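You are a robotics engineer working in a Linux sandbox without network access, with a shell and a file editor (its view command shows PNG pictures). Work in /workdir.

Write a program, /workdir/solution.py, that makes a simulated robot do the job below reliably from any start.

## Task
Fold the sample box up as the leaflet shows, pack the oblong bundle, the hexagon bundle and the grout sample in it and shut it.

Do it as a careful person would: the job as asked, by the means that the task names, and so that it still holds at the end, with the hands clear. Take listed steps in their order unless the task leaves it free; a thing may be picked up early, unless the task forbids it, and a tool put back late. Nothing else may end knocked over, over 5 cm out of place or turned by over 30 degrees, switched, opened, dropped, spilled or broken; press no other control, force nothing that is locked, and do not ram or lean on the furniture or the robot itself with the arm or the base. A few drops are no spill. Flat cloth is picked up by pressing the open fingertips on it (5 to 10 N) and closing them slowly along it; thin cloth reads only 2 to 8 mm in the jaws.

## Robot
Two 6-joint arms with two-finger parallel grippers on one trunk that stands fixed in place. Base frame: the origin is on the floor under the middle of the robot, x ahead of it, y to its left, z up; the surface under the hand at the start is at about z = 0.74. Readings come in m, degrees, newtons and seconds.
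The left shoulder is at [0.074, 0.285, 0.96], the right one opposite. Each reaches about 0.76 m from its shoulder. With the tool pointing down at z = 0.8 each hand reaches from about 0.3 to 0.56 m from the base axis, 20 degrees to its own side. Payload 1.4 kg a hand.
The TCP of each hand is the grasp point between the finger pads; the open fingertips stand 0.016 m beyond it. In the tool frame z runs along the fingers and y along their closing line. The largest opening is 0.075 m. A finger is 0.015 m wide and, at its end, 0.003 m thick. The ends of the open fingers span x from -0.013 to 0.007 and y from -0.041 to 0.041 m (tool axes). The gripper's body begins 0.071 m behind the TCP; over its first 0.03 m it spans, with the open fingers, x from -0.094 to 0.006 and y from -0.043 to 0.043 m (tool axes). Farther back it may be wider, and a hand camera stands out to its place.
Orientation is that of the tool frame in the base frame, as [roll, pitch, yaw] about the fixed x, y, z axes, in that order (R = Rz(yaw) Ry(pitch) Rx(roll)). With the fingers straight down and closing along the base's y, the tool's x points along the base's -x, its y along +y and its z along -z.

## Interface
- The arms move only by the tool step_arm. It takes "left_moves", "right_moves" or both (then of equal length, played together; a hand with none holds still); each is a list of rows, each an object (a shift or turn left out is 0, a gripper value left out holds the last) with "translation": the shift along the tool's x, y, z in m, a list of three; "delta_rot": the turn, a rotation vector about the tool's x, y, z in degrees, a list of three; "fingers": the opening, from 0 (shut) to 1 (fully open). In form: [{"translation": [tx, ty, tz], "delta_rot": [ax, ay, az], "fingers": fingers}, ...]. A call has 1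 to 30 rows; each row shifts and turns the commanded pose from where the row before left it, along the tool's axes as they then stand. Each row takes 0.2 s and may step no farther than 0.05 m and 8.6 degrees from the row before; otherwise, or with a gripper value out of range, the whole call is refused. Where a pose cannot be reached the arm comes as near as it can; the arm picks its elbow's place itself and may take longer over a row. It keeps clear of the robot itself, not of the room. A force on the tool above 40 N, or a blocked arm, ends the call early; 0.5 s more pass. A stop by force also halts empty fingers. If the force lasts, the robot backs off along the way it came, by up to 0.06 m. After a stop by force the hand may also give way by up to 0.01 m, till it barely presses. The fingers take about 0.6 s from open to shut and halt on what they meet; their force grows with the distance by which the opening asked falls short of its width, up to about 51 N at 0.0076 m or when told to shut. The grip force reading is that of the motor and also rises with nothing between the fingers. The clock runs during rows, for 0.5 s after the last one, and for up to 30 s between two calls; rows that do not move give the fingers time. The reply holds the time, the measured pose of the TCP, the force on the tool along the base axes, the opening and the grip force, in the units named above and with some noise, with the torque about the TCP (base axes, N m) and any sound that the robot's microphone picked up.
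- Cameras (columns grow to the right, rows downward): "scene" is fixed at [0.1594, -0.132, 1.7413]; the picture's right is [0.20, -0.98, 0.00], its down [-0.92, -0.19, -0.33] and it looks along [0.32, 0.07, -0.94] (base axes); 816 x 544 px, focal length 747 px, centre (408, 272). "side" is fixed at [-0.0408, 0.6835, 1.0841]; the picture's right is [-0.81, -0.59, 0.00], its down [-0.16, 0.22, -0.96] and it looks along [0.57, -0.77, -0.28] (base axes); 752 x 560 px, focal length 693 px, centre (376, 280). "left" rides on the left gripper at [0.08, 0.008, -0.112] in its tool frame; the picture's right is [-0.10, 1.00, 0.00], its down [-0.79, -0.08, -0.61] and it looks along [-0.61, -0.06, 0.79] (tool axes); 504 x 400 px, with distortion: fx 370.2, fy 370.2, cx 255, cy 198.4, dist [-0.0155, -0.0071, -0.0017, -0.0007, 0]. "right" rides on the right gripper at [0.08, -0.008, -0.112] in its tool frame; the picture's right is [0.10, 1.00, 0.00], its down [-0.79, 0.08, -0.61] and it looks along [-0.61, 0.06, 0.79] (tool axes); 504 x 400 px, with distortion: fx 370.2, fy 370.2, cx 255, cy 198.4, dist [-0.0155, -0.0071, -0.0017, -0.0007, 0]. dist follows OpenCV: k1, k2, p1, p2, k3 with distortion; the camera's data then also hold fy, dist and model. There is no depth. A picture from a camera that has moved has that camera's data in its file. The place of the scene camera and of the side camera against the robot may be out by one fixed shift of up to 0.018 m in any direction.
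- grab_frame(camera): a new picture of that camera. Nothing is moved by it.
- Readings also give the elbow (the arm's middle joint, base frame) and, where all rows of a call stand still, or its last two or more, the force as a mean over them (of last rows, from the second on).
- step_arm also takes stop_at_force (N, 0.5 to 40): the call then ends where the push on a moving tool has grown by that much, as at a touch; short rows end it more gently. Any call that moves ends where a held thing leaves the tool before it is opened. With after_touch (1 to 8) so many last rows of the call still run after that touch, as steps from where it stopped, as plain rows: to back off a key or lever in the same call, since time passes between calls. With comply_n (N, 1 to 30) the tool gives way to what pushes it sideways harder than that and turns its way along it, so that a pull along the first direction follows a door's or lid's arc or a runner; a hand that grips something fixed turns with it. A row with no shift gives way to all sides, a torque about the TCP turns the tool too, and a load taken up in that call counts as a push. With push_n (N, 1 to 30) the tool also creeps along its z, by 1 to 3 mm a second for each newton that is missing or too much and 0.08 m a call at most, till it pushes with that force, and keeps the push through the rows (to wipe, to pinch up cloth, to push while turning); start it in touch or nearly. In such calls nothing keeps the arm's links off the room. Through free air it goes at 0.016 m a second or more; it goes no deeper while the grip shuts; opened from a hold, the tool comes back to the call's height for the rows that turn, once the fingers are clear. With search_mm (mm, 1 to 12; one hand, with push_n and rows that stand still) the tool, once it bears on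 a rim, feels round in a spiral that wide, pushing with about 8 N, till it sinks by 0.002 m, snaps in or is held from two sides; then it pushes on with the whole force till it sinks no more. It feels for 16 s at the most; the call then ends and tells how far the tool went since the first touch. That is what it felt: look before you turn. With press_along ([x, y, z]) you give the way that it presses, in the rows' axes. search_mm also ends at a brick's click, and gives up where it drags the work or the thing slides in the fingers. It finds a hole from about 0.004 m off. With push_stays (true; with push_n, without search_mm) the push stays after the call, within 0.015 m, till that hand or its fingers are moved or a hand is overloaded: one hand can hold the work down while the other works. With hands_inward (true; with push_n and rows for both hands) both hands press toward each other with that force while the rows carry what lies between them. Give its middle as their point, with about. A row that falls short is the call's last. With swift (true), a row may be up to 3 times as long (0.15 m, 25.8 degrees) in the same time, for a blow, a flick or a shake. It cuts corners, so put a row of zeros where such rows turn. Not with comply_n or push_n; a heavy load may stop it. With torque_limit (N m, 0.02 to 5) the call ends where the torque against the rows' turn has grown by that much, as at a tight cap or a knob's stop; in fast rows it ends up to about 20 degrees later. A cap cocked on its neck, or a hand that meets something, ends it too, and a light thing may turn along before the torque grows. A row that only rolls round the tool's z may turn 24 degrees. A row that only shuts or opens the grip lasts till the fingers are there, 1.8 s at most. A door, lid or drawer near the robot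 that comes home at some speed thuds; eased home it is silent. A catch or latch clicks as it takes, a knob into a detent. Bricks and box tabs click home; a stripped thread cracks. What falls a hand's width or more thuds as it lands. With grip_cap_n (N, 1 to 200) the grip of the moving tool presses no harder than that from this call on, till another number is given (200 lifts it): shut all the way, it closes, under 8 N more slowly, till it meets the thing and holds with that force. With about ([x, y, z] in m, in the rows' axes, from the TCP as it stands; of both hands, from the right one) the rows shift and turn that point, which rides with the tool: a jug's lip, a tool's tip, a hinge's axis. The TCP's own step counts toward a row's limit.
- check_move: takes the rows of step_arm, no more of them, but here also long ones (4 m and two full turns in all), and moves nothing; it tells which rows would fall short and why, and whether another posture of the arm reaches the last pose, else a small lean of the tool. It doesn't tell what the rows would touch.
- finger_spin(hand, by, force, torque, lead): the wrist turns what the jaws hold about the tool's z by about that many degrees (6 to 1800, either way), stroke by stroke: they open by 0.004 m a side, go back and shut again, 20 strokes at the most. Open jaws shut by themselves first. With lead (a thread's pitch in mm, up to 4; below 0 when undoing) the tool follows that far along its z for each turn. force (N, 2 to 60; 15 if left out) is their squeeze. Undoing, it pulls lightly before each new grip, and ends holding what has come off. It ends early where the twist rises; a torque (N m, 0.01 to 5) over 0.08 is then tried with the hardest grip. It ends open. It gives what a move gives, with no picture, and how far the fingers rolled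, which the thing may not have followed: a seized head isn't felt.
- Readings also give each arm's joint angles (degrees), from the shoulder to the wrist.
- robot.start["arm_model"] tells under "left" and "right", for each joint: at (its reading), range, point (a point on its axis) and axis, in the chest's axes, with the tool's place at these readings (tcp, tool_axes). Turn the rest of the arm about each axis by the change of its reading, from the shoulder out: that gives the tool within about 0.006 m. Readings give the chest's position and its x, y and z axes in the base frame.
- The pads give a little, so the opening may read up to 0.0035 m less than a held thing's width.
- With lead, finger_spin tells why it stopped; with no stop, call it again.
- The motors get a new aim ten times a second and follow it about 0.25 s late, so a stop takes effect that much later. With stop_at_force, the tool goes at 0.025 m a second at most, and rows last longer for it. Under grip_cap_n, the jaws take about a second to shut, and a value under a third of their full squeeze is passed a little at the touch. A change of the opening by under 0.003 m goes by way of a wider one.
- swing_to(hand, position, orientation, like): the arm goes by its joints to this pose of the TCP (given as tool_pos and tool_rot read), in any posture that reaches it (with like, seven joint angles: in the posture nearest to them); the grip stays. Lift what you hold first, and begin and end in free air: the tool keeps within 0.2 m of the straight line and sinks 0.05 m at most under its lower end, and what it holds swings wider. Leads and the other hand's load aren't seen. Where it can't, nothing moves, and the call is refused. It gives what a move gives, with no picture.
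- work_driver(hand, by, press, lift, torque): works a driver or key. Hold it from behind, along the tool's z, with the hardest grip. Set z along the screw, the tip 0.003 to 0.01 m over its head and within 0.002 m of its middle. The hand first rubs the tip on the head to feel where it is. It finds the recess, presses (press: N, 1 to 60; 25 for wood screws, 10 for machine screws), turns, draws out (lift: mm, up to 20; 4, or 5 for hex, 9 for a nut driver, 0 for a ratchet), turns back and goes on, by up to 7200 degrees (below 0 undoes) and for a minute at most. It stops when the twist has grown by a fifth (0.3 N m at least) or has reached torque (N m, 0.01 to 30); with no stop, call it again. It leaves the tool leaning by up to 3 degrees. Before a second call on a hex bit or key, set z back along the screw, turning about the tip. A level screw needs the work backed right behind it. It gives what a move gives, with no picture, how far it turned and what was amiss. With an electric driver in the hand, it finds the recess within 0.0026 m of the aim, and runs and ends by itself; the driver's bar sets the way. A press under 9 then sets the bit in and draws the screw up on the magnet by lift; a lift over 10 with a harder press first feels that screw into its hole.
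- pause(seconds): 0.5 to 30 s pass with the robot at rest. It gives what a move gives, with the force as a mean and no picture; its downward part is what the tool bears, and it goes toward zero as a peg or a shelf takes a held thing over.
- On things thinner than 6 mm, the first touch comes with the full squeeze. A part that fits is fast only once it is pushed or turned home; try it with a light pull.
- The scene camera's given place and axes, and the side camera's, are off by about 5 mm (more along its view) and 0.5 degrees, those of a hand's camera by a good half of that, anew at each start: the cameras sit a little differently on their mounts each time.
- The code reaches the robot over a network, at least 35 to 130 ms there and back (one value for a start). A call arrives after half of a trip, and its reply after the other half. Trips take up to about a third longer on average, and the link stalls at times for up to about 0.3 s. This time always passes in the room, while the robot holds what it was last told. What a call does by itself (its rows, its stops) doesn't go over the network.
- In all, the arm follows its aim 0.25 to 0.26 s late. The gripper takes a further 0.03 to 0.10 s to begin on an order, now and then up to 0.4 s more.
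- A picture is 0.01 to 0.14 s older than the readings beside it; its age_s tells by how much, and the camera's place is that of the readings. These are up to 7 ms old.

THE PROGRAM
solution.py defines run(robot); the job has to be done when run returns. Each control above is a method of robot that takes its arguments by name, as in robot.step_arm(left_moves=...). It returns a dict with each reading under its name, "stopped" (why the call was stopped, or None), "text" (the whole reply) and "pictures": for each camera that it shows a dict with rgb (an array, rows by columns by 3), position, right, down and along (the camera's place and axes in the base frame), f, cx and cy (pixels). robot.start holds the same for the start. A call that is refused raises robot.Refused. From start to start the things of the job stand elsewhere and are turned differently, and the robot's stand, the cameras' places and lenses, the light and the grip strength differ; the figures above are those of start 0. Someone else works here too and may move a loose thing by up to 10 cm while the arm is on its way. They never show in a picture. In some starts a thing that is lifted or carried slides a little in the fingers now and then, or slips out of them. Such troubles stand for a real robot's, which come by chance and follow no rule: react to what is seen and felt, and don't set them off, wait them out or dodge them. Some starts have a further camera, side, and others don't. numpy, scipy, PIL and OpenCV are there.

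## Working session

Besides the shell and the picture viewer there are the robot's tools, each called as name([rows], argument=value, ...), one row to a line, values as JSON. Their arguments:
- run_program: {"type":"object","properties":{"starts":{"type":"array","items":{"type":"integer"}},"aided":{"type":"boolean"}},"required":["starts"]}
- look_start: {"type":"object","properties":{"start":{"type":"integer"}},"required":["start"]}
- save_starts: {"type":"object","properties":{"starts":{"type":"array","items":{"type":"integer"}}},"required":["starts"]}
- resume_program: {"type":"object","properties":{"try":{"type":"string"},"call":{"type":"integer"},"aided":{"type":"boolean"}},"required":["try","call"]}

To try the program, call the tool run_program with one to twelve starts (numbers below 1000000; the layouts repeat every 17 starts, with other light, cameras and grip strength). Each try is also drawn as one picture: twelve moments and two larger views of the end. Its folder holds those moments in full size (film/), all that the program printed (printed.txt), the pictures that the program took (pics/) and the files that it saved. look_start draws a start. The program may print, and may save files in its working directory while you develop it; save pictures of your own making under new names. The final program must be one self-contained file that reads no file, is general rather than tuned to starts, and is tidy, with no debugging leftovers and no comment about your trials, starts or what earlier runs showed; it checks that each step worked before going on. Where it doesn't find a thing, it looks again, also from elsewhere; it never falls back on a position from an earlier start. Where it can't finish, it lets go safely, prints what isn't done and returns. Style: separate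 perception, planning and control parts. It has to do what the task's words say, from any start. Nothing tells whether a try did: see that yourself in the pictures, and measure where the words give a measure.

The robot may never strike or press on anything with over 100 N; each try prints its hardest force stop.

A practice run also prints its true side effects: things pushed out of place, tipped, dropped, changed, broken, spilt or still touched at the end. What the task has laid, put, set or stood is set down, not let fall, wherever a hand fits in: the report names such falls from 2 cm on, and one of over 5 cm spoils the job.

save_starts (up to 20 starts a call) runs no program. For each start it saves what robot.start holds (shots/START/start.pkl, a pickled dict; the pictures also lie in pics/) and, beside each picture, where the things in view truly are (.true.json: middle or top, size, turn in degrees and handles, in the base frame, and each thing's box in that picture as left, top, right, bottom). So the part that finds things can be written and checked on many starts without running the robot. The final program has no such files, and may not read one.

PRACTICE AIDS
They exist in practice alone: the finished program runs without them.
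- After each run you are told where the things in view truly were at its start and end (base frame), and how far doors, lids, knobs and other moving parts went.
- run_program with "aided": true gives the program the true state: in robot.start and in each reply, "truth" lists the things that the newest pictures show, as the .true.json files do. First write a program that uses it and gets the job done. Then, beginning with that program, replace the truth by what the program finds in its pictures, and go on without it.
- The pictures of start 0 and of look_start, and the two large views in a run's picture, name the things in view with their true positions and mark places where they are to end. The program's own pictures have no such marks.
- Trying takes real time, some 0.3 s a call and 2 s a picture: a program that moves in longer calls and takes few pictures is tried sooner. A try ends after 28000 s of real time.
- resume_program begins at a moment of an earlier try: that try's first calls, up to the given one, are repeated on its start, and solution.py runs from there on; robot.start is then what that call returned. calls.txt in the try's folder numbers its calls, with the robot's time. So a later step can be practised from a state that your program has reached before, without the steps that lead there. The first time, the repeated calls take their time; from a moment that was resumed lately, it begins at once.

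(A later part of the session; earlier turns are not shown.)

```bash
cd /workdir; wc -l dev/*.py solution.py; cat dev/e13.py; ls runs | tail -20
```

```text
    20 dev/an1.py
    42 dev/an2.py
    17 dev/an3.py
    13 dev/calls.py
   178 dev/ctl.py
    69 dev/devh.py
    47 dev/devj.py
    21 dev/e1.py
    13 dev/e10.py
    22 dev/e11.py
    10 dev/e12.py
    14 dev/e13.py
    30 dev/e2.py
    25 dev/e3.py
    23 dev/e4.py
    27 dev/e5.py
    52 dev/e6.py
    44 dev/e7.py
    42 dev/e8.py
    44 dev/e9.py
    65 dev/exp_base.py
    66 dev/fing.py
    56 dev/fit0.py
   257 dev/job.py
   151 dev/kin.py
    82 dev/model.py
    10 dev/mont.py
    20 dev/off.py
    42 dev/place.py
   493 dev/plan.py
   396 dev/see.py
    33 dev/shape.py
    12 dev/t1.py
    11 dev/t2.py
    10 dev/t3.py
    11 dev/t4.py
    24 dev/util.py
  1762 solution.py
  4254 total
def run(robot):
    j=Dev(robot)
    for c in ('near','far'):
        j.attempt(j.fold,c,147,9) or j.attempt(j.fold,c,147,9)
    for c in ('near front ear','far front ear','near back ear','far back ear'):
        for k in range(2):
            if j.belief.angle(c.split()[0])>60 and j.belief.angle(c)<70: j.attempt(j.fold,c,146,2)
    print('BEFORE ROLL',j.spy.n,{short(k):round(v) for k,v in j.belief.angles().items() if abs(v)>2})
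    if min(j.belief.angle(c) for c in('near front ear','far front ear'))>70:
        j.attempt(j.fold,'front',84,3)
        j.watch=CHAIN
        j.attempt(j.curl)
        j.watch=CHAIN+('near','near front ear','far','far front ear')
        j.attempt(j.roll_front)
016_start3
016_start9
017_start9
018_start0
018_start3
018_start8
019_start0
019_start11
019_start8
020_start0
020_start11
020_start8
021_start0
021_start17
021_start8
022_start0
023_start0
023_start8
024_start0
024_start17
```

run_program(starts=[0,17], aided=true)

```text
start 0: the program ran to its end; ended at 495 s after 380 calls; force stops 0; side effects: none; picture: runs/025_start0/film.png
truly, at the start (base frame, m): sample box middle [0.415, -0.011, 0.741], turned 27.0 degrees; oblong bundle middle [0.444, -0.365, 0.75], turned -12.0 degrees; sample box inside top [0.415, -0.009, 0.743], turned 27.0 degrees; hexagon bundle middle [0.358, -0.232, 0.75], turned 76.0 degrees; grout sample middle [0.57, -0.247, 0.755], turned -47.0 degrees; sample box left back ear middle [0.263, 0.033, 0.741], turned to 0.0 degrees (shut 90.0, open 0.0); sample box back wall middle [0.368, 0.085, 0.741], turned to -0.0 degrees (shut 90.0, open 0.0); sample box left lid wing middle [0.225, 0.132, 0.741], turned to 0.0 degrees (shut 90.0, open 0.0); sample box left side middle [0.311, -0.063, 0.741], turned to 0.0 degrees (shut 90.0, open 0.0); sample box lid middle [0.322, 0.177, 0.741], turned to -0.0 degrees (shut 90.0, open 0.0); sample box left front ear middle [0.359, -0.159, 0.741], turned to -0.0 degrees (shut 90.0, open 0.0); sample box right back ear middle [0.472, 0.137, 0.741], turned to 0.0 degrees (shut 90.0, open 0.0); sample box lid flap middle [0.278, 0.264, 0.741], turned to 0.0 degrees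 (shut 90.0, open 0.0); sample box right lid wing middle [0.416, 0.227, 0.741], turned to 0.0 degrees (shut 90.0, open 0.0); sample box front wall middle [0.463, -0.107, 0.741], turned to -0.0 degrees (shut 90.0, open 0.0); sample box right side middle [0.52, 0.042, 0.741], turned to 0.0 degrees (shut 90.0, open 0.0)
truly, at the end (base frame, m): sample box middle [0.422, 0.0, 0.742], turned 28.0 degrees; oblong bundle middle [0.444, -0.365, 0.75], turned -12.0 degrees; sample box inside top [0.421, 0.001, 0.743], turned 28.0 degrees; hexagon bundle middle [0.358, -0.232, 0.75], turned 76.0 degrees; grout sample middle [0.57, -0.247, 0.755], turned -47.0 degrees; sample box inner wall middle [0.481, -0.111, 0.794], turned to 67.0 degrees (shut 90.0, open 0.0); sample box left front ear middle [0.398, -0.105, 0.774], turned to 85.1 degrees (shut 90.0, open 0.0); sample box wall top middle [0.483, -0.114, 0.768], turned to 9.7 degrees (shut 90.0, open 0.0); sample box front wall middle [0.471, -0.092, 0.754], turned to 28.4 degrees (shut 90.0, open 0.0); sample box right back ear middle [0.447, 0.104, 0.774], turned to 85.5 degrees (shut 90.0, open 0.0); sample box left back ear middle [0.32, 0.039, 0.774], turned to 80.0 degrees (shut 90.0, open 0.0); sample box back wall middle [0.371, 0.094, 0.742], turned to -0.0 degrees (shut 90.0, open 0.0); sample box right front ear middle [0.524, -0.041, 0.774], turned to 79.0 degrees (shut 90.0, open 0.0); sample box left side middle [0.335, -0.047, 0.766], turned to 74.2 degrees (shut 90.0, open 0.0); sample box right side middle [0.509, 0.046, 0.766], turned to 73.9 degrees (shut 90.0, open 0.0); sample box lid middle [0.323, 0.184, 0.741], turned to 0.0 degrees (shut 90.0, open 0.0)
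truly, parts that move: sample box left back ear turns from 90 (shut) to 0 (open) degrees: 0 at the start, -7.9 to 143 on the way, 80 at the end; sample box back wall turns from 90 (shut) to 0 (open) degrees: -0 at the start, -0.5 to 1.8 on the way, -0 at the end; sample box left lid wing turns from 90 (shut) to 0 (open) degrees: 0 at the start, 0 to 0 on the way, 0 at the end; sample box left side turns from 90 (shut) to 0 (open) degrees: 0 at the start, 0 to 138.4 on the way, 74.2 at the end; sample box lid turns from 90 (shut) to 0 (open) degrees: -0 at the start, -0.2 to 0.2 on the way, 0 at the end; sample box left front ear turns from 90 (shut) to 0 (open) degrees: -0 at the start, -7.9 to 148.2 on the way, 85.1 at the end; sample box right back ear turns from 90 (shut) to 0 (open) degrees: 0 at the start, -2.5 to 150.2 on the way, 85.5 at the end; sample box lid flap turns from 90 (shut) to 0 (open) degrees: 0 at the start, 0 to 0 on the way, 0 at the end

start 17: the program ran to its end; ended at 566 s after 403 calls; force stops 0; side effects: none; picture: runs/025_start17/film.png
truly, at the start (base frame, m): sample box middle [0.415, -0.011, 0.741], turned 27.0 degrees; oblong bundle middle [0.444, -0.365, 0.75], turned -12.0 degrees; sample box inside top [0.415, -0.009, 0.743], turned 27.0 degrees; hexagon bundle middle [0.358, -0.232, 0.75], turned 76.0 degrees; grout sample middle [0.57, -0.247, 0.755], turned -47.0 degrees; sample box left back ear middle [0.263, 0.033, 0.741], turned to 0.0 degrees (shut 90.0, open 0.0); sample box left front ear middle [0.359, -0.159, 0.741], turned to -0.0 degrees (shut 90.0, open 0.0); sample box left lid wing middle [0.225, 0.132, 0.741], turned to 0.0 degrees (shut 90.0, open 0.0); sample box back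 wall middle [0.368, 0.085, 0.741], turned to -0.0 degrees (shut 90.0, open 0.0); sample box left side middle [0.311, -0.063, 0.741], turned to 0.0 degrees (shut 90.0, open 0.0); sample box lid middle [0.322, 0.177, 0.741], turned to -0.0 degrees (shut 90.0, open 0.0); sample box inner wall middle [0.489, -0.158, 0.741], turned to -0.0 degrees (shut 90.0, open 0.0); sample box lid flap middle [0.278, 0.264, 0.741], turned to 0.0 degrees (shut 90.0, open 0.0); sample box wall top middle [0.476, -0.132, 0.741], turned to -0.0 degrees (shut 90.0, open 0.0); sample box right back ear middle [0.472, 0.137, 0.741], turned to 0.0 degrees (shut 90.0, open 0.0); sample box right lid wing middle [0.416, 0.227, 0.741], turned to 0.0 degrees (shut 90.0, open 0.0)
truly, at the end (base frame, m): sample box middle [0.428, 0.011, 0.742], turned 28.0 degrees; oblong bundle middle [0.444, -0.365, 0.75], turned -12.0 degrees; sample box inside top [0.427, 0.013, 0.743], turned 28.0 degrees; hexagon bundle middle [0.358, -0.232, 0.75], turned 76.0 degrees; grout sample middle [0.57, -0.247, 0.755], turned -47.0 degrees; sample box inner wall middle [0.485, -0.097, 0.794], turned to 72.4 degrees (shut 90.0, open 0.0); sample box left front ear middle [0.405, -0.092, 0.772], turned to 85.3 degrees (shut 90.0, open 0.0); sample box wall top middle [0.488, -0.103, 0.768], turned to 9.5 degrees (shut 90.0, open 0.0); sample box front wall middle [0.476, -0.081, 0.754], turned to 28.9 degrees (shut 90.0, open 0.0); sample box left back ear middle [0.331, 0.049, 0.772], turned to 88.8 degrees (shut 90.0, open 0.0); sample box right back ear middle [0.456, 0.117, 0.775], turned to 84.4 degrees (shut 90.0, open 0.0); sample box back wall middle [0.378, 0.106, 0.742], turned to -0.0 degrees (shut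 90.0, open 0.0); sample box right front ear middle [0.531, -0.028, 0.775], turned to 82.5 degrees (shut 90.0, open 0.0); sample box left side middle [0.342, -0.034, 0.767], turned to 78.4 degrees (shut 90.0, open 0.0); sample box right side middle [0.517, 0.058, 0.766], turned to 69.8 degrees (shut 90.0, open 0.0); sample box lid middle [0.331, 0.197, 0.741], turned to 0.0 degrees (shut 90.0, open 0.0)
truly, parts that move: sample box left back ear turns from 90 (shut) to 0 (open) degrees: 0 at the start, -9.3 to 154.9 on the way, 88.8 at the end; sample box left front ear turns from 90 (shut) to 0 (open) degrees: -0 at the start, -9.3 to 148.9 on the way, 85.3 at the end; sample box left lid wing turns from 90 (shut) to 0 (open) degrees: 0 at the start, 0 to 0.1 on the way, 0.1 at the end; sample box back wall turns from 90 (shut) to 0 (open) degrees: -0 at the start, -1.8 to 0.2 on the way, -0 at the end; sample box left side turns from 90 (shut) to 0 (open) degrees: 0 at the start, 0 to 139.1 on the way, 78.4 at the end; sample box lid turns from 90 (shut) to 0 (open) degrees: -0 at the start, -0.8 to 0.1 on the way, 0 at the end; sample box inner wall turns from 90 (shut) to 0 (open) degrees: -0 at the start, -0.1 to 146.5 on the way, 72.4 at the end; sample box lid flap turns from 90 (shut) to 0 (open) degrees: 0 at the start, 0 to 0 on the way, 0 at the end
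```

```bash
cd /workdir; grep -v ' LOOK' runs/025_start0/log.txt | cut -c1-170 | sed -n '/BEFORE ROLL/,$p' | head -150
```

```text
BEFORE ROLL 220 {'near': 74, 'nfe': 85, 'nbe': 80, 'far': 80, 'ffe': 79, 'fbe': 86}
PLAN lift front 0.00 r c=0.68 at=[ -15. -118.    3.] tilt=8 az=-157 x=180 | -
PLAN front 0.54 r c=0.30 at=-15.0 tilt=16 az=-135 x=135 | l c=0.12 at=[ 0. 60.  3.] tilt=12 az=30 x=30
  CHECK over [0.424, -0.003, 0.741] 28.0 far=76 fbe=86 ffe=88 front=86 inner=14 near=74 nbe=80 nfe=88 top=18  l: w=0.0 miss=[ 3.3 -1.7  2.5] Fz=11.7
CKPT 266
PLAN curl 0.00 r c=0.10 at=[  15. -167.    0.] tilt=30 az=-128 x=172 | -
  CHECK pinched [0.424, -0.003, 0.741] 28.0 far=76 fbe=86 ffe=79 front=46 inner=9 near=74 nbe=80 nfe=85 top=10  r: w=2.2 miss=[1.1 0.4 1.7] Fz=1.1
   275 8/32 at 14 -126 66 FF [ 0.   0.  -4.3] miss 1 1 -1 w2 | 38 26 26
   277 16/32 at 14 -122 57 FF [ 0.  0. -5.] miss 1 1 1 w2 | 28 28 50
   279 24/32 at 14 -118 48 FF [-0.  0. -5.] miss 1 2 4 w2 | 20 28 72
   281 30/32 at 14 -116 42 FF [-0.2  0.3 -4.4] miss 1 2 3 w2 | 16 28 86
   283 32/32 at 14 -114 42 FF [-0.4  0.6 -3.9] miss 1 1 3 w2 | 16 27 88
  CHECK curled [0.423, -0.002, 0.742] 28.0 far=76 fbe=86 ffe=79 front=16 inner=88 near=74 nbe=80 nfe=85 top=27  r: w=2.2 miss=[1.3 1.  2.6] Fz=3.2
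  CHECK eased [0.422, 0.0, 0.742] 28.0 far=76 fbe=86 ffe=79 front=33 inner=52 near=74 nbe=80 nfe=85 top=13  r: w=2.2 miss=[0.9 0.8 3.5] Fz=-1.2
CKPT 293
PLAN roll 0.54 r c=0.10 at=-15.0 tilt=26 az=-124 x=175 | l c=0.15 at=[ 0. 70.  3.] tilt=12 az=30 x=30
   303 12/63 at -15 -119 69 FF [-0.   0.5 -0.4] miss 0 1 2 w0 | 41 13 53 74 85 76 79
   305 24/63 at -16 -105 72 FF [-0.   1.1 -0.7] miss 1 -1 3 w0 | 51 14 58 74 85 76 79
   307 36/63 at -16 -94 75 FF [-0.1  1.4 -1. ] miss 1 -0 2 w0 | 60 14 58 74 85 76 80
   309 48/63 at -16 -82 73 FF [-0.1  1.6 -1.8] miss 1 -1 2 w0 | 68 16 63 74 85 76 83
   311 60/63 at -16 -73 69 FF [-0.2  1.2 -2.4] miss 1 2 2 w0 | 74 18 70 74 85 76 84
   313 63/63 at -16 -71 69 FF [-0.2  1.2 -2.6] miss 1 2 1 w0 | 76 18 70 74 87 76 85
  CHECK opened [0.422, 0.001, 0.741] 28.0 far=76 fbe=86 ffe=79 front=20 inner=76 near=75 nbe=80 nfe=81 top=18  l: w=0.0 miss=[ 3.  -2.   2.1] Fz=11.1 r: w=62.6 miss=[ 2.1
   318 8/75 at -16 -73 62 FF [-0.2  1.2 -2.6] miss 1 10 1 w51 | 19 21 88 75 81 76 79
   320 8/75 at -17 -70 62 FF [ 0.1  2.4 -2.9] miss 2 7 1 w51 | 21 22 92 75 81 76 79
   322 10/75 at -17 -66 61 FF [ 0.2  3.1 -3. ] miss 2 5 2 w51 | 23 23 100 75 81 76 81
   324 15/75 at -16 -62 61 FF [ 0.3  3.5 -3. ] miss 1 5 -0 w46 | 32 24 108 75 92 76 92
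   326 19/75 at -16 -59 62 FF [ 0.4  4.1 -3.3] miss 1 6 -2 w46 | 37 24 111 75 100 76 100
   328 22/75 at -16 -53 62 FF [ 0.7  4.8 -3.9] miss 1 4 -3 w46 | 39 24 114 75 106 76 106
   330 27/75 at -16 -39 61 FF [ 0.9  5.3 -4.6] miss 1 -6 -5 w42 | 44 22 118 74 115 75 116
   332 28/75 at -16 -38 59 FF [ 1.   4.9 -5.2] miss 1 -7 -3 w42 | 43 22 120 74 115 74 115
   334 28/75 at -15 -38 58 FF [ 1.   4.2 -5.4] miss 0 -7 -3 w42 | 43 22 121 74 115 74 115
   336 29/75 at -15 -39 57 FF [ 1.   3.5 -5.6] miss 0 -6 -3 w42 | 42 22 122 74 112 74 112
   338 31/75 at -15 -41 55 FF [ 0.9  2.9 -5.8] miss 0 -5 -3 w42 | 39 22 124 74 106 74 106
   340 35/75 at -15 -43 50 FF [ 1.   2.6 -6. ] miss -0 -3 -2 w42 | 36 22 128 74 99 74 99
   342 42/75 at -15 -45 43 FF [ 1.   2.4 -6.2] miss 0 -3 -1 w37 | 36 22 133 74 98 74 98
   344 49/75 at -15 -47 38 FF [ 1.   2.1 -6.3] miss -0 -4 -2 w33 | 36 21 136 74 97 74 97
   346 54/75 at -15 -50 30 FF [ 1.   1.9 -6.5] miss 0 -4 1 w29 | 36 21 142 74 95 74 95
   348 59/75 at -18 -50 19 FF [ 0.9  1.5 -6.2] miss 3 -9 9 w24 | 27 17 132 74 90 74 90
   350 59/75 at -18 -54 19 FF [ 0.2  0.3 -3.8] miss 3 -5 9 w24 | 22 14 104 74 85 74 79
   352 59/75 at -18 -57 19 FF [-0.5 -0.4 -1.6] miss 3 -2 9 w24 | 22 14 103 74 85 74 79
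   354 59/75 at -18 -57 20 FF [-1.1 -0.9  0.5] miss 3 -1 8 w24 | 21 14 102 74 85 74 79
   356 59/75 at -18 -60 22 FF [-1.7 -1.3  2.3] miss 3 1 6 w24 | 22 14 98 74 85 74 79
   358 63/75 at -18 -66 22 FF [-2.  -1.3  3.4] miss 3 4 5 w24 | 20 14 95 74 85 74 79
   360 66/75 at -18 -69 21 FF [-2.3 -1.1  4.3] miss 3 4 4 w18 | 21 14 92 74 85 74 79
   362 70/75 at -18 -72 21 FF [-2.4 -0.8  5. ] miss 3 3 2 w15 | 22 14 91 74 85 74 79
   364 75/75 at -26 -77 21 FF [-2.5 -0.6  5.3] miss 11 4 2 w10 | 28 13 79 74 85 74 79
   366 75/75 at -26 -76 21 FF [-2.6 -0.4  5.6] miss 11 3 2 w10 | 28 13 79 74 85 74 79
   368 75/75 at -27 -76 21 FF [-2.5 -0.1  5.8] miss 12 3 2 w10 | 28 13 79 74 85 74 79
  CHECK tucked [0.422, 0.001, 0.741] 28.0 far=74 fbe=86 ffe=79 front=28 inner=79 near=74 nbe=80 nfe=85 top=13  l: w=0.0 miss=[ 1.9 -2.9  2.3] Fz=11.8 r: w=9.8 miss=[11.6 
  CHECK squeezed [0.422, 0.001, 0.741] 28.0 far=74 fbe=86 ffe=79 front=29 inner=79 near=74 nbe=80 nfe=85 top=13  l: w=0.0 miss=[ 1.9 -2.9  2.3] Fz=10.6 r: w=0.2 miss=[11.
  CHECK open [0.422, 0.001, 0.741] 28.0 far=74 fbe=86 ffe=79 front=25 inner=72 near=74 nbe=80 nfe=85 top=11  l: w=0.0 miss=[ 3.9 -2.5  2.1] Fz=10.2 r: w=29.8 miss=[3.4 3.
CKPT 380
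```

```bash
cd /workdir; cat dev/job.py dev/model.py
```

```text
# ----------------------------------------------------------------------------- the job

class Trouble(Exception):
    """A piece of work went wrong; the hands are to back off before anything else is tried."""


NONE = np.zeros(3)


def other(hand):
    return HANDS[hand == "left"]


class Job:
    def __init__(self, robot):
        self.rig = Rig(robot)
        self.belief, self.random = self.rig.belief, np.random.default_rng(1)
        self.eye = np.array(robot.start["pictures"]["scene"]["position"])
        self.things, self.table, self.leaflet = {}, None, None

    def scene(self):
        return Scene(self.belief.arms, self.eye, self.table, self.leaflet, dict(self.things), self.belief.box(),
                     self.belief.angles())

    # -- moving

    def step(self, tool, force=NONE, width=None, at=(0, 0, TIP)):
        """A step given in the box frame."""
        box = self.belief.box()
        return Step(box @ tool, box[:3, :3] @ force, at, None if width is None else width / OPEN)

    def move(self, speed, options=None, **ways):
        if not self.rig.move(speed, options, **ways):
            raise Trouble("a move was stopped")

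    def travel(self, widths, **goals):
        """Take the hands through free air to these poses in the base frame, with these openings."""
        now = {h: self.rig.tool(h) for h in HANDS}
        ways = plan_travel(self.scene(), now, goals, {h: widths.get(h, self.rig.hands[h].width) for h in HANDS}, self.random)
        if ways is None:
            raise Trouble("no free way")
        self.move(0.22, **{h: [Step(T, fingers=widths[h] / OPEN if h in widths else None) for T in way]
                           for h, way in ways.items()})
        for hand in goals:
            self.rig.learn_friction(hand)

    def go_alone(self, option, width, target):
        """One hand goes to where its work begins; the other gets out of the way and watches."""
        idle, box = other(option.hand), self.belief.box()
        watch = plan_watch(self.scene(), idle, self.belief.mount(idle), apply(box, target), self.rig.tool(idle), option.balls)
        if watch is None:
            raise Trouble("no place for the idle hand")
        self.travel({option.hand: width}, **{option.hand: box @ option.keys[0], idle: watch})
        self.look(idle, option.hand)

    def back_off(self, *hands):
        """Ease off and rise straight up."""
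        ways = {}
        for hand in hands:
            tool = self.rig.tool(hand)
            width = self.rig.hands[hand].width
            ways[hand] = [Step(tool, fingers=min(width / OPEN + 0.2, 1) if width > 0.002 else None)] * 3 + [Step(raised(tool, max(0.02, TABLE + HOVER - apply(tool, [0, 0, TIP])[2])))]
        self.rig.move(0.12, **ways)

    # -- folding

    def lift(self, crease, seconds):
        """Stand across the crease, nip the flat panel's cut edge and roll it up, so that a finger fits under it."""
        fold, option = FOLDS[crease], plan_lift(self.scene(), crease)
        self.report("lift " + crease, 0, option, None)
        if option is None:
            raise Trouble("no way to lift the " + crease)
        hand, level = option.hand, turn(np.cross(fold.outward, Z), 3) @ option.keys[1][:3, :3]
        inner = np.array([0, -np.sign(level[:, 1] @ fold.outward) * OPEN / 2, TIP])

        def stand(roll, width, press=0.0, up=0.0, asked=None, spread=0.0):
            tool = straddling(level, fold.outward, option.made_of + up * Z, roll, width)
            return self.step(tool, -press * Z, asked, inner * [1, width / OPEN * (1 - 2 * spread), 1])

        self.go_alone(option, OPEN, fold.edge)
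        self.move(0.12, **{hand: stand(-3, OPEN, up=0.012)})
        self.look(hand)
        self.rig.move(0.12, **{hand: stand(-3, OPEN, up=0.012)})
        self.rig.settle(hand)
        self.move(0.03, **{hand: [stand(-3, OPEN, up=-0.003), stand(-3, OPEN, LIFT_PRESS, spread=0.2)]})
        self.check("down")
        self.move(0.03, {"grip_cap_n": 12}, **{hand: [stand(-3, 0.069, LIFT_PRESS, asked=0.048, spread=0.2)] * 6})
        self.check("nipped")
        self.move(0.1, **{hand: stand(fold.roll, 0.066, LIFT_PRESS)})
        self.check("rolled")
        if seconds:
            self.rig.wait(seconds)
            self.check("held")
        self.move(0.1, {"grip_cap_n": 200}, **{hand: [stand(fold.roll, 0.066, 10, asked=OPEN), stand(fold.roll, OPEN),
                                                       stand(10, OPEN, up=0.07)]})
        self.belief.loosen("box", [4, 4, 1])
        self.look(hand, other(hand))

    def start_up(self, crease):
        """Lift a flat panel till its edge stays high enough."""
        for tries in range(4, -1, -1):
            if FOLDS[crease].corner(self.belief.angles(), 0.0)[2] > 0.0115:
                return
            if not tries:
                raise Trouble("the " + crease + " did not come up")
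            self.lift(crease, 3)

    def take_hold(self, worker, holder):
        box = self.belief.box()
        self.travel({h: 0.0 for h in HANDS}, **{option.hand: box @ option.keys[0] for option in (worker, holder)})
        self.look(worker.hand, holder.hand)
        down = holder.keys[1]
        self.move(0.12, **{holder.hand: self.step(raised(down, 0.012)), worker.hand: self.step(worker.keys[0])})
        self.move(0.04, **{holder.hand: [self.step(raised(down, -0.003)), self.step(down, -HOLD_PRESS * Z)]})

    def stroke(self, speed, worker, holder, steps):
        """The worker goes through these steps; the holder bears half of their sideways push."""
        ways = {worker.hand: steps}
        if holder:
            held = self.rig.hands[holder.hand].last.tool
            ways[holder.hand] = [Step(held, step.force * [-0.55, -0.55, 0] - HOLD_PRESS * Z) for step in steps]
        self.move(speed, **ways)

    def drive(self, worker, holder, steps, along, stride=0.012, most=13.0, extra=NONE):
        """Work along the steps stride by stride, adding to their force whatever keeps the hand on its way."""
        hand, along = worker.hand, self.belief.box()[:3, :3] @ along
        points = np.array([apply(step.tool, step.at) for step in steps])
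        moves = np.diff(points, axis=0)
        way = np.r_[0, np.cumsum(np.linalg.norm(moves, axis=1) + 1e-5)]
        goal, off, stays = 0.0, 0.0, 0
        for _ in range(int(2.5 * way[-1] / stride) + 6):
            goal = min(goal + max(stride - 1.5 * max(off - 0.003, 0), 0), way[-1])
            i = min(np.searchsorted(way, goal, "right") - 1, len(moves) - 1)
            step = steps[i].toward(steps[i + 1], (goal - way[i]) / (way[i + 1] - way[i]))
            step.force = step.force + extra
            if np.linalg.norm(step.force) > most:
                raise Trouble("the card does not give")
            self.stroke(0.06, worker, holder, [step])
            miss = self.rig.miss(hand, step.at)
            miss -= along * np.clip(miss @ along, -0.01, 0.01)
            off, stays = np.linalg.norm(miss), stays + (goal == way[-1])
            self.trace(goal, way[-1], off, step, hand)
            if stays and off < 0.002 + 0.001 * stays:
                break
            extra = extra + 0.7 * self.rig.hands[hand].force_for(miss * max(1 - 0.0015 / off, 0))
        return step, extra

    def come_beside(self, worker, holder, first, away):
        """Bring the worker down a little away from its first step, gently where the table is near."""
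        outside = shifted(first.tool, self.belief.box()[:3, :3] @ away)
        self.stroke(0.12, worker, holder, [Step(raised(outside, 0.014))])
        self.stroke(0.03, worker, holder, [Step(outside)])
        self.check("outside")
        self.stroke(0.05, worker, holder, [first])

    def sweep(self, fold, worker, holder, states, seconds, back_to):
        """Push the panel through these states, keep it there a while, and ease it back."""
        axes, place, rest = worker.keys[1][None, :3, :3], np.array([worker.made_of]), states[0][fold.crease]
        steps = [self.step(tool_poses(axes, fold.tips(axes, state, place))[0], fold.push(state, rest, fold.ramp(axes)[0]))
                 for state in states]
        self.come_beside(worker, holder, steps[0], -0.014 * fold.normal(states[0]) if fold.upright else 0.01 * fold.outward)
        last, _ = self.drive(worker, holder, steps, fold.along * (not fold.upright), most=6 if fold.upright else 12)
        self.check("over")
        if seconds:
            self.rig.wait(seconds)
        eased = range(len(states) - 2, back_to - 1, -1)
        self.stroke(0.08, worker, holder, [Step(steps[i].tool, unit(steps[i].force + 1e-9) * np.linalg.norm(last.force) *
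                                                0.8 * (i - back_to) / len(eased)) for i in eased])

    def let_go(self, worker, holder):
        self.back_off(worker.hand, holder.hand)
        self.belief.loosen("box", [3, 3, 1])
        self.look(worker.hand, holder.hand)

    def fold(self, crease, over, seconds):
        fold = FOLDS[crease]
        if not fold.upright:
            self.start_up(crease)
        now = self.belief.angles()
        start, give = now[crease], {name: 11 for name in CHAIN[1:] if crease == "front"}
        states = lambda count: [{**now, crease: x, **{name: now[name] + by * min((x - start) / 15, 1) for name, by in give.items()}}
                                for x in np.linspace(start, over, count)]
        cost, worker, holder = plan_fold(self.scene(), crease, states(5))
        self.report(crease, cost, worker, holder)
        if worker is None:
            raise Trouble("no way to reach the " + crease)
        self.take_hold(worker, holder)
        count = int((over - start) / 9) + 2
        self.sweep(fold, worker, holder, states(count), seconds,
                   max(0, int((0.56 * over - 14 - start) / (over - start) * (count - 1))))
        self.let_go(worker, holder)

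    def pinch(self, option, crease):
        """Come down over a standing panel with the jaws ajar and shut them on it."""
        fold, hand, (axes, spot) = FOLDS[crease], option.hand, option.made_of
        self.go_alone(option, JAWS, fold.corner(self.belief.angles(), 0.0))
        held = pinching(axes, panel_frames(self.belief.angles())[fold.panel], spot)
        self.move(0.08, **{hand: [self.step(held @ pose(p=-0.04 * Z)), self.step(held)]})
        self.rig.settle(hand, within=0.002)
        self.move(0.08, {"grip_cap_n": 40}, **{hand: [self.step(held, width=0.0)] * 6})
        self.check("pinched")

    def unpinch(self, hand):
        last = self.rig.hands[hand].last
        opened = Step(last.tool, fingers=JAWS / OPEN)
        self.move(0.1, {"grip_cap_n": 200}, **{hand: [Step(last.tool), opened, opened, Step(last.tool @ pose(p=-0.05 * Z))]})
        self.belief.loosen("box", [5, 5, 2])
        self.look(hand, other(hand))

    def curl(self):
        """Break the two creases at the top of the front wall, by bending the inner wall over in the jaws."""
        first = np.array([self.belief.angle(name) for name in CHAIN])
        first[0] += max(62 - first.sum(), 0)
        for last in ((18, 57, 57), (14, 55, 55), (10, 53, 53)):
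            states = [dict(zip(CHAIN, first + (last - first) * share)) for share in np.linspace(0, 1, 7)]
            found = plan_pinch(self.scene(), "front", states[::3], 0.022, count=1)
            if found:
                break
        else:
            raise Trouble("no way to curl the front wall")
        worker, (axes, spot) = found[0], found[0].made_of
        self.report("curl", 0, worker, None)
        self.pinch(worker, "front")
        steps = [self.step(pinching(axes, panel_frames(state)["inner"], spot), -Z * min(2 * i, 5)) for i, state in enumerate(states)]
        self.drive(worker, None, steps, X, 0.008)
        self.check("curled")
        self.rig.wait(8)
        self.move(0.08, **{worker.hand: self.step(pinching(axes, panel_frames(dict(zip(CHAIN, (36, 31, 31))))["inner"], spot))})
        self.check("eased")
        self.unpinch(worker.hand)

    def roll_front(self):
        """Press the inner wall over the ears, and nip it down against the front wall till its tabs click."""
        cost, worker, holder = plan_roll(self.scene())
        self.report("roll", cost, worker, holder)
        if worker is None:
            raise Trouble("no way to reach the front wall")
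        self.take_hold(worker, holder)
        level, place = worker.made_of
        lead = np.sign(level[1, 1])
        steps = [self.step(tools[0], force, width, (0, lead * width / 2, TIP))
                 for tools, width, force, _ in roll_stations(level[None], np.array([place]), self.belief.angles())]
        self.come_beside(worker, holder, steps[0], -0.012 * FOLDS["front"].normal(self.belief.angles()))
        pressing, tucking = steps[:-len(TUCKING)], steps[-len(TUCKING):]
        last, _ = self.drive(worker, holder, pressing, X)
        self.stroke(0.08, worker, holder, [Step(tucking[0].tool, last.force, tucking[0].at, tucking[0].fingers)])
        self.check("opened")
        self.drive(worker, holder, tucking, X, 0.008, 16, last.force - tucking[0].force)
        self.check("tucked")
        last = self.rig.hands[worker.hand].last
        self.stroke(0.08, worker, holder, [Step(last.tool, last.force, last.at, 0.0)] * 3)
        self.check("squeezed")
        self.stroke(0.08, worker, holder, [Step(last.tool, NONE, last.at, 0.4)] * 3)
        self.check("open")
        self.let_go(worker, holder)


# ----------------------------------------------------------------------------- the box
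# Box frame: origin on the table under the middle of the floor, u across, v toward the lid.

CARD = 0.003
HALF_U, HALF_V, WALL = 0.0915, 0.0815, 0.051
EAR_V, EAR_END = 0.078, 0.136
TOP_V, INNER_V, INNER_END, TAB_END = -0.1325, -0.1395, -0.189, -0.192
LID_V, FLAP_V, FLAP_END = 0.1325, 0.2855, 0.3285
WING_U, WING_END = 0.0875, 0.1305


def _mirror(points, su=1, sv=1):
    points = np.array(points, float) * [su, sv]
    return points if su * sv > 0 else points[::-1]


def _symmetric(half):
    return np.vstack([half, _mirror(half, -1)])


def _panels():
    """name: (parent, point on the crease, crease axis, outline in the flat blank, anticlockwise)."""
    edge = HALF_U + WALL
    side = [(HALF_U, -EAR_V), (edge, -EAR_V), (edge, EAR_V), (HALF_U, EAR_V)]
    ear = [(0.0945, EAR_V), (0.141, EAR_V), (0.141, 0.116), (0.1315, EAR_END), (0.0945, EAR_END)]
    wing = [(WING_U, 0.1385), (0.0985, 0.1415), (0.1095, 0.1505), (0.1205, 0.1655), (WING_END, 0.1865),
            (WING_END, 0.2625), (WING_U, 0.2795)]
    inner = [(0.034, INNER_END), (0.034, TAB_END), (0.067, TAB_END), (0.067, INNER_END), (0.0875, INNER_END),
             (0.089, INNER_V)]
    panels = {
        "floor": (None, (0, 0), Z, _symmetric([(HALF_U, -HALF_V), (HALF_U, HALF_V)])),
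        "front": ("floor", (0, -HALF_V), -X, _symmetric([(HALF_U, TOP_V), (HALF_U, -HALF_V)])),
        "top": ("front", (0, TOP_V), -X, _symmetric([(0.089, INNER_V), (0.089, TOP_V)])),
        "inner": ("top", (0, INNER_V), -X, _symmetric(inner)),
        "back": ("floor", (0, HALF_V), X, _symmetric([(HALF_U, HALF_V), (HALF_U, LID_V)])),
        "lid": ("back", (0, LID_V), X, _symmetric([(WING_U, LID_V), (WING_U, FLAP_V)])),
        "flap": ("lid", (0, FLAP_V), X, _symmetric([(0.0815, FLAP_V), (0.0715, FLAP_END)])),
    }
    for name, s in (("near", -1), ("far", 1)):
        panels[name] = ("floor", (s * HALF_U, 0), -s * Y, _mirror(side, s))
        panels[name + " front ear"] = (name, (0, -EAR_V), -X, _mirror(ear, s, -1))
        panels[name + " back ear"] = (name, (0, EAR_V), X, _mirror(ear, s))
        panels[name + " wing"] = ("lid", (s * WING_U, 0), -s * Y, _mirror(wing, s))
    return panels


PANELS = _panels()
CREASES = [name for name in PANELS if name != "floor"]
SLOTS = [_mirror([(0.0325, -0.0732), (0.070, -0.0732), (0.070, -0.078), (0.0325, -0.078)], s) for s in (-1, 1)]


def panel_frames(angles):
    """Where each panel of the flat blank is carried by these crease angles, in the box frame."""
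    frames = {}
    for name, (parent, point, axis, _) in PANELS.items():
        frames[name] = np.eye(4) if parent is None else \
            frames[parent] @ about([*point, CARD / 2], axis, angles.get(name, 0.0))
    return frames


def crease_moment(crease, angle, rest):
    """What it takes (N m) to hold a crease at this angle: it springs at first, then gives at an even moment."""
    _, _, axis, ring = PANELS[crease]
    return np.ptp(ring @ axis[:2]) * (1.15 + 0.003 * angle) * np.clip((angle - rest) / (0.79 * rest + 13), 0, 1)


def at_height(points, z):
    points = np.asarray(points, float)
    return np.column_stack([points, np.broadcast_to(z, len(points))])


# ----------------------------------------------------------------------------- the gripper
# Outline of one finger in tool axes (y counted from its inner face), down the back and up the inner face.

TIP, OPEN = 0.0148, 0.075
FINGER = np.array([(9.0, 21.6, -53.9), (7.4, 6.8, -13.8), (6.7, 2.35, 14.3),
                   (5.4, 0, 14.85), (-5.95, 0, 14.6), (-26.45, 0, -11.95)]) / 1000

ITEMS = {"oblong bundle": np.array([0.102, 0.051, 0.021]), "hexagon bundle": np.array([0.059, 0.051, 0.021]),
         "grout sample": np.array([0.049, 0.049, 0.03])}
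```

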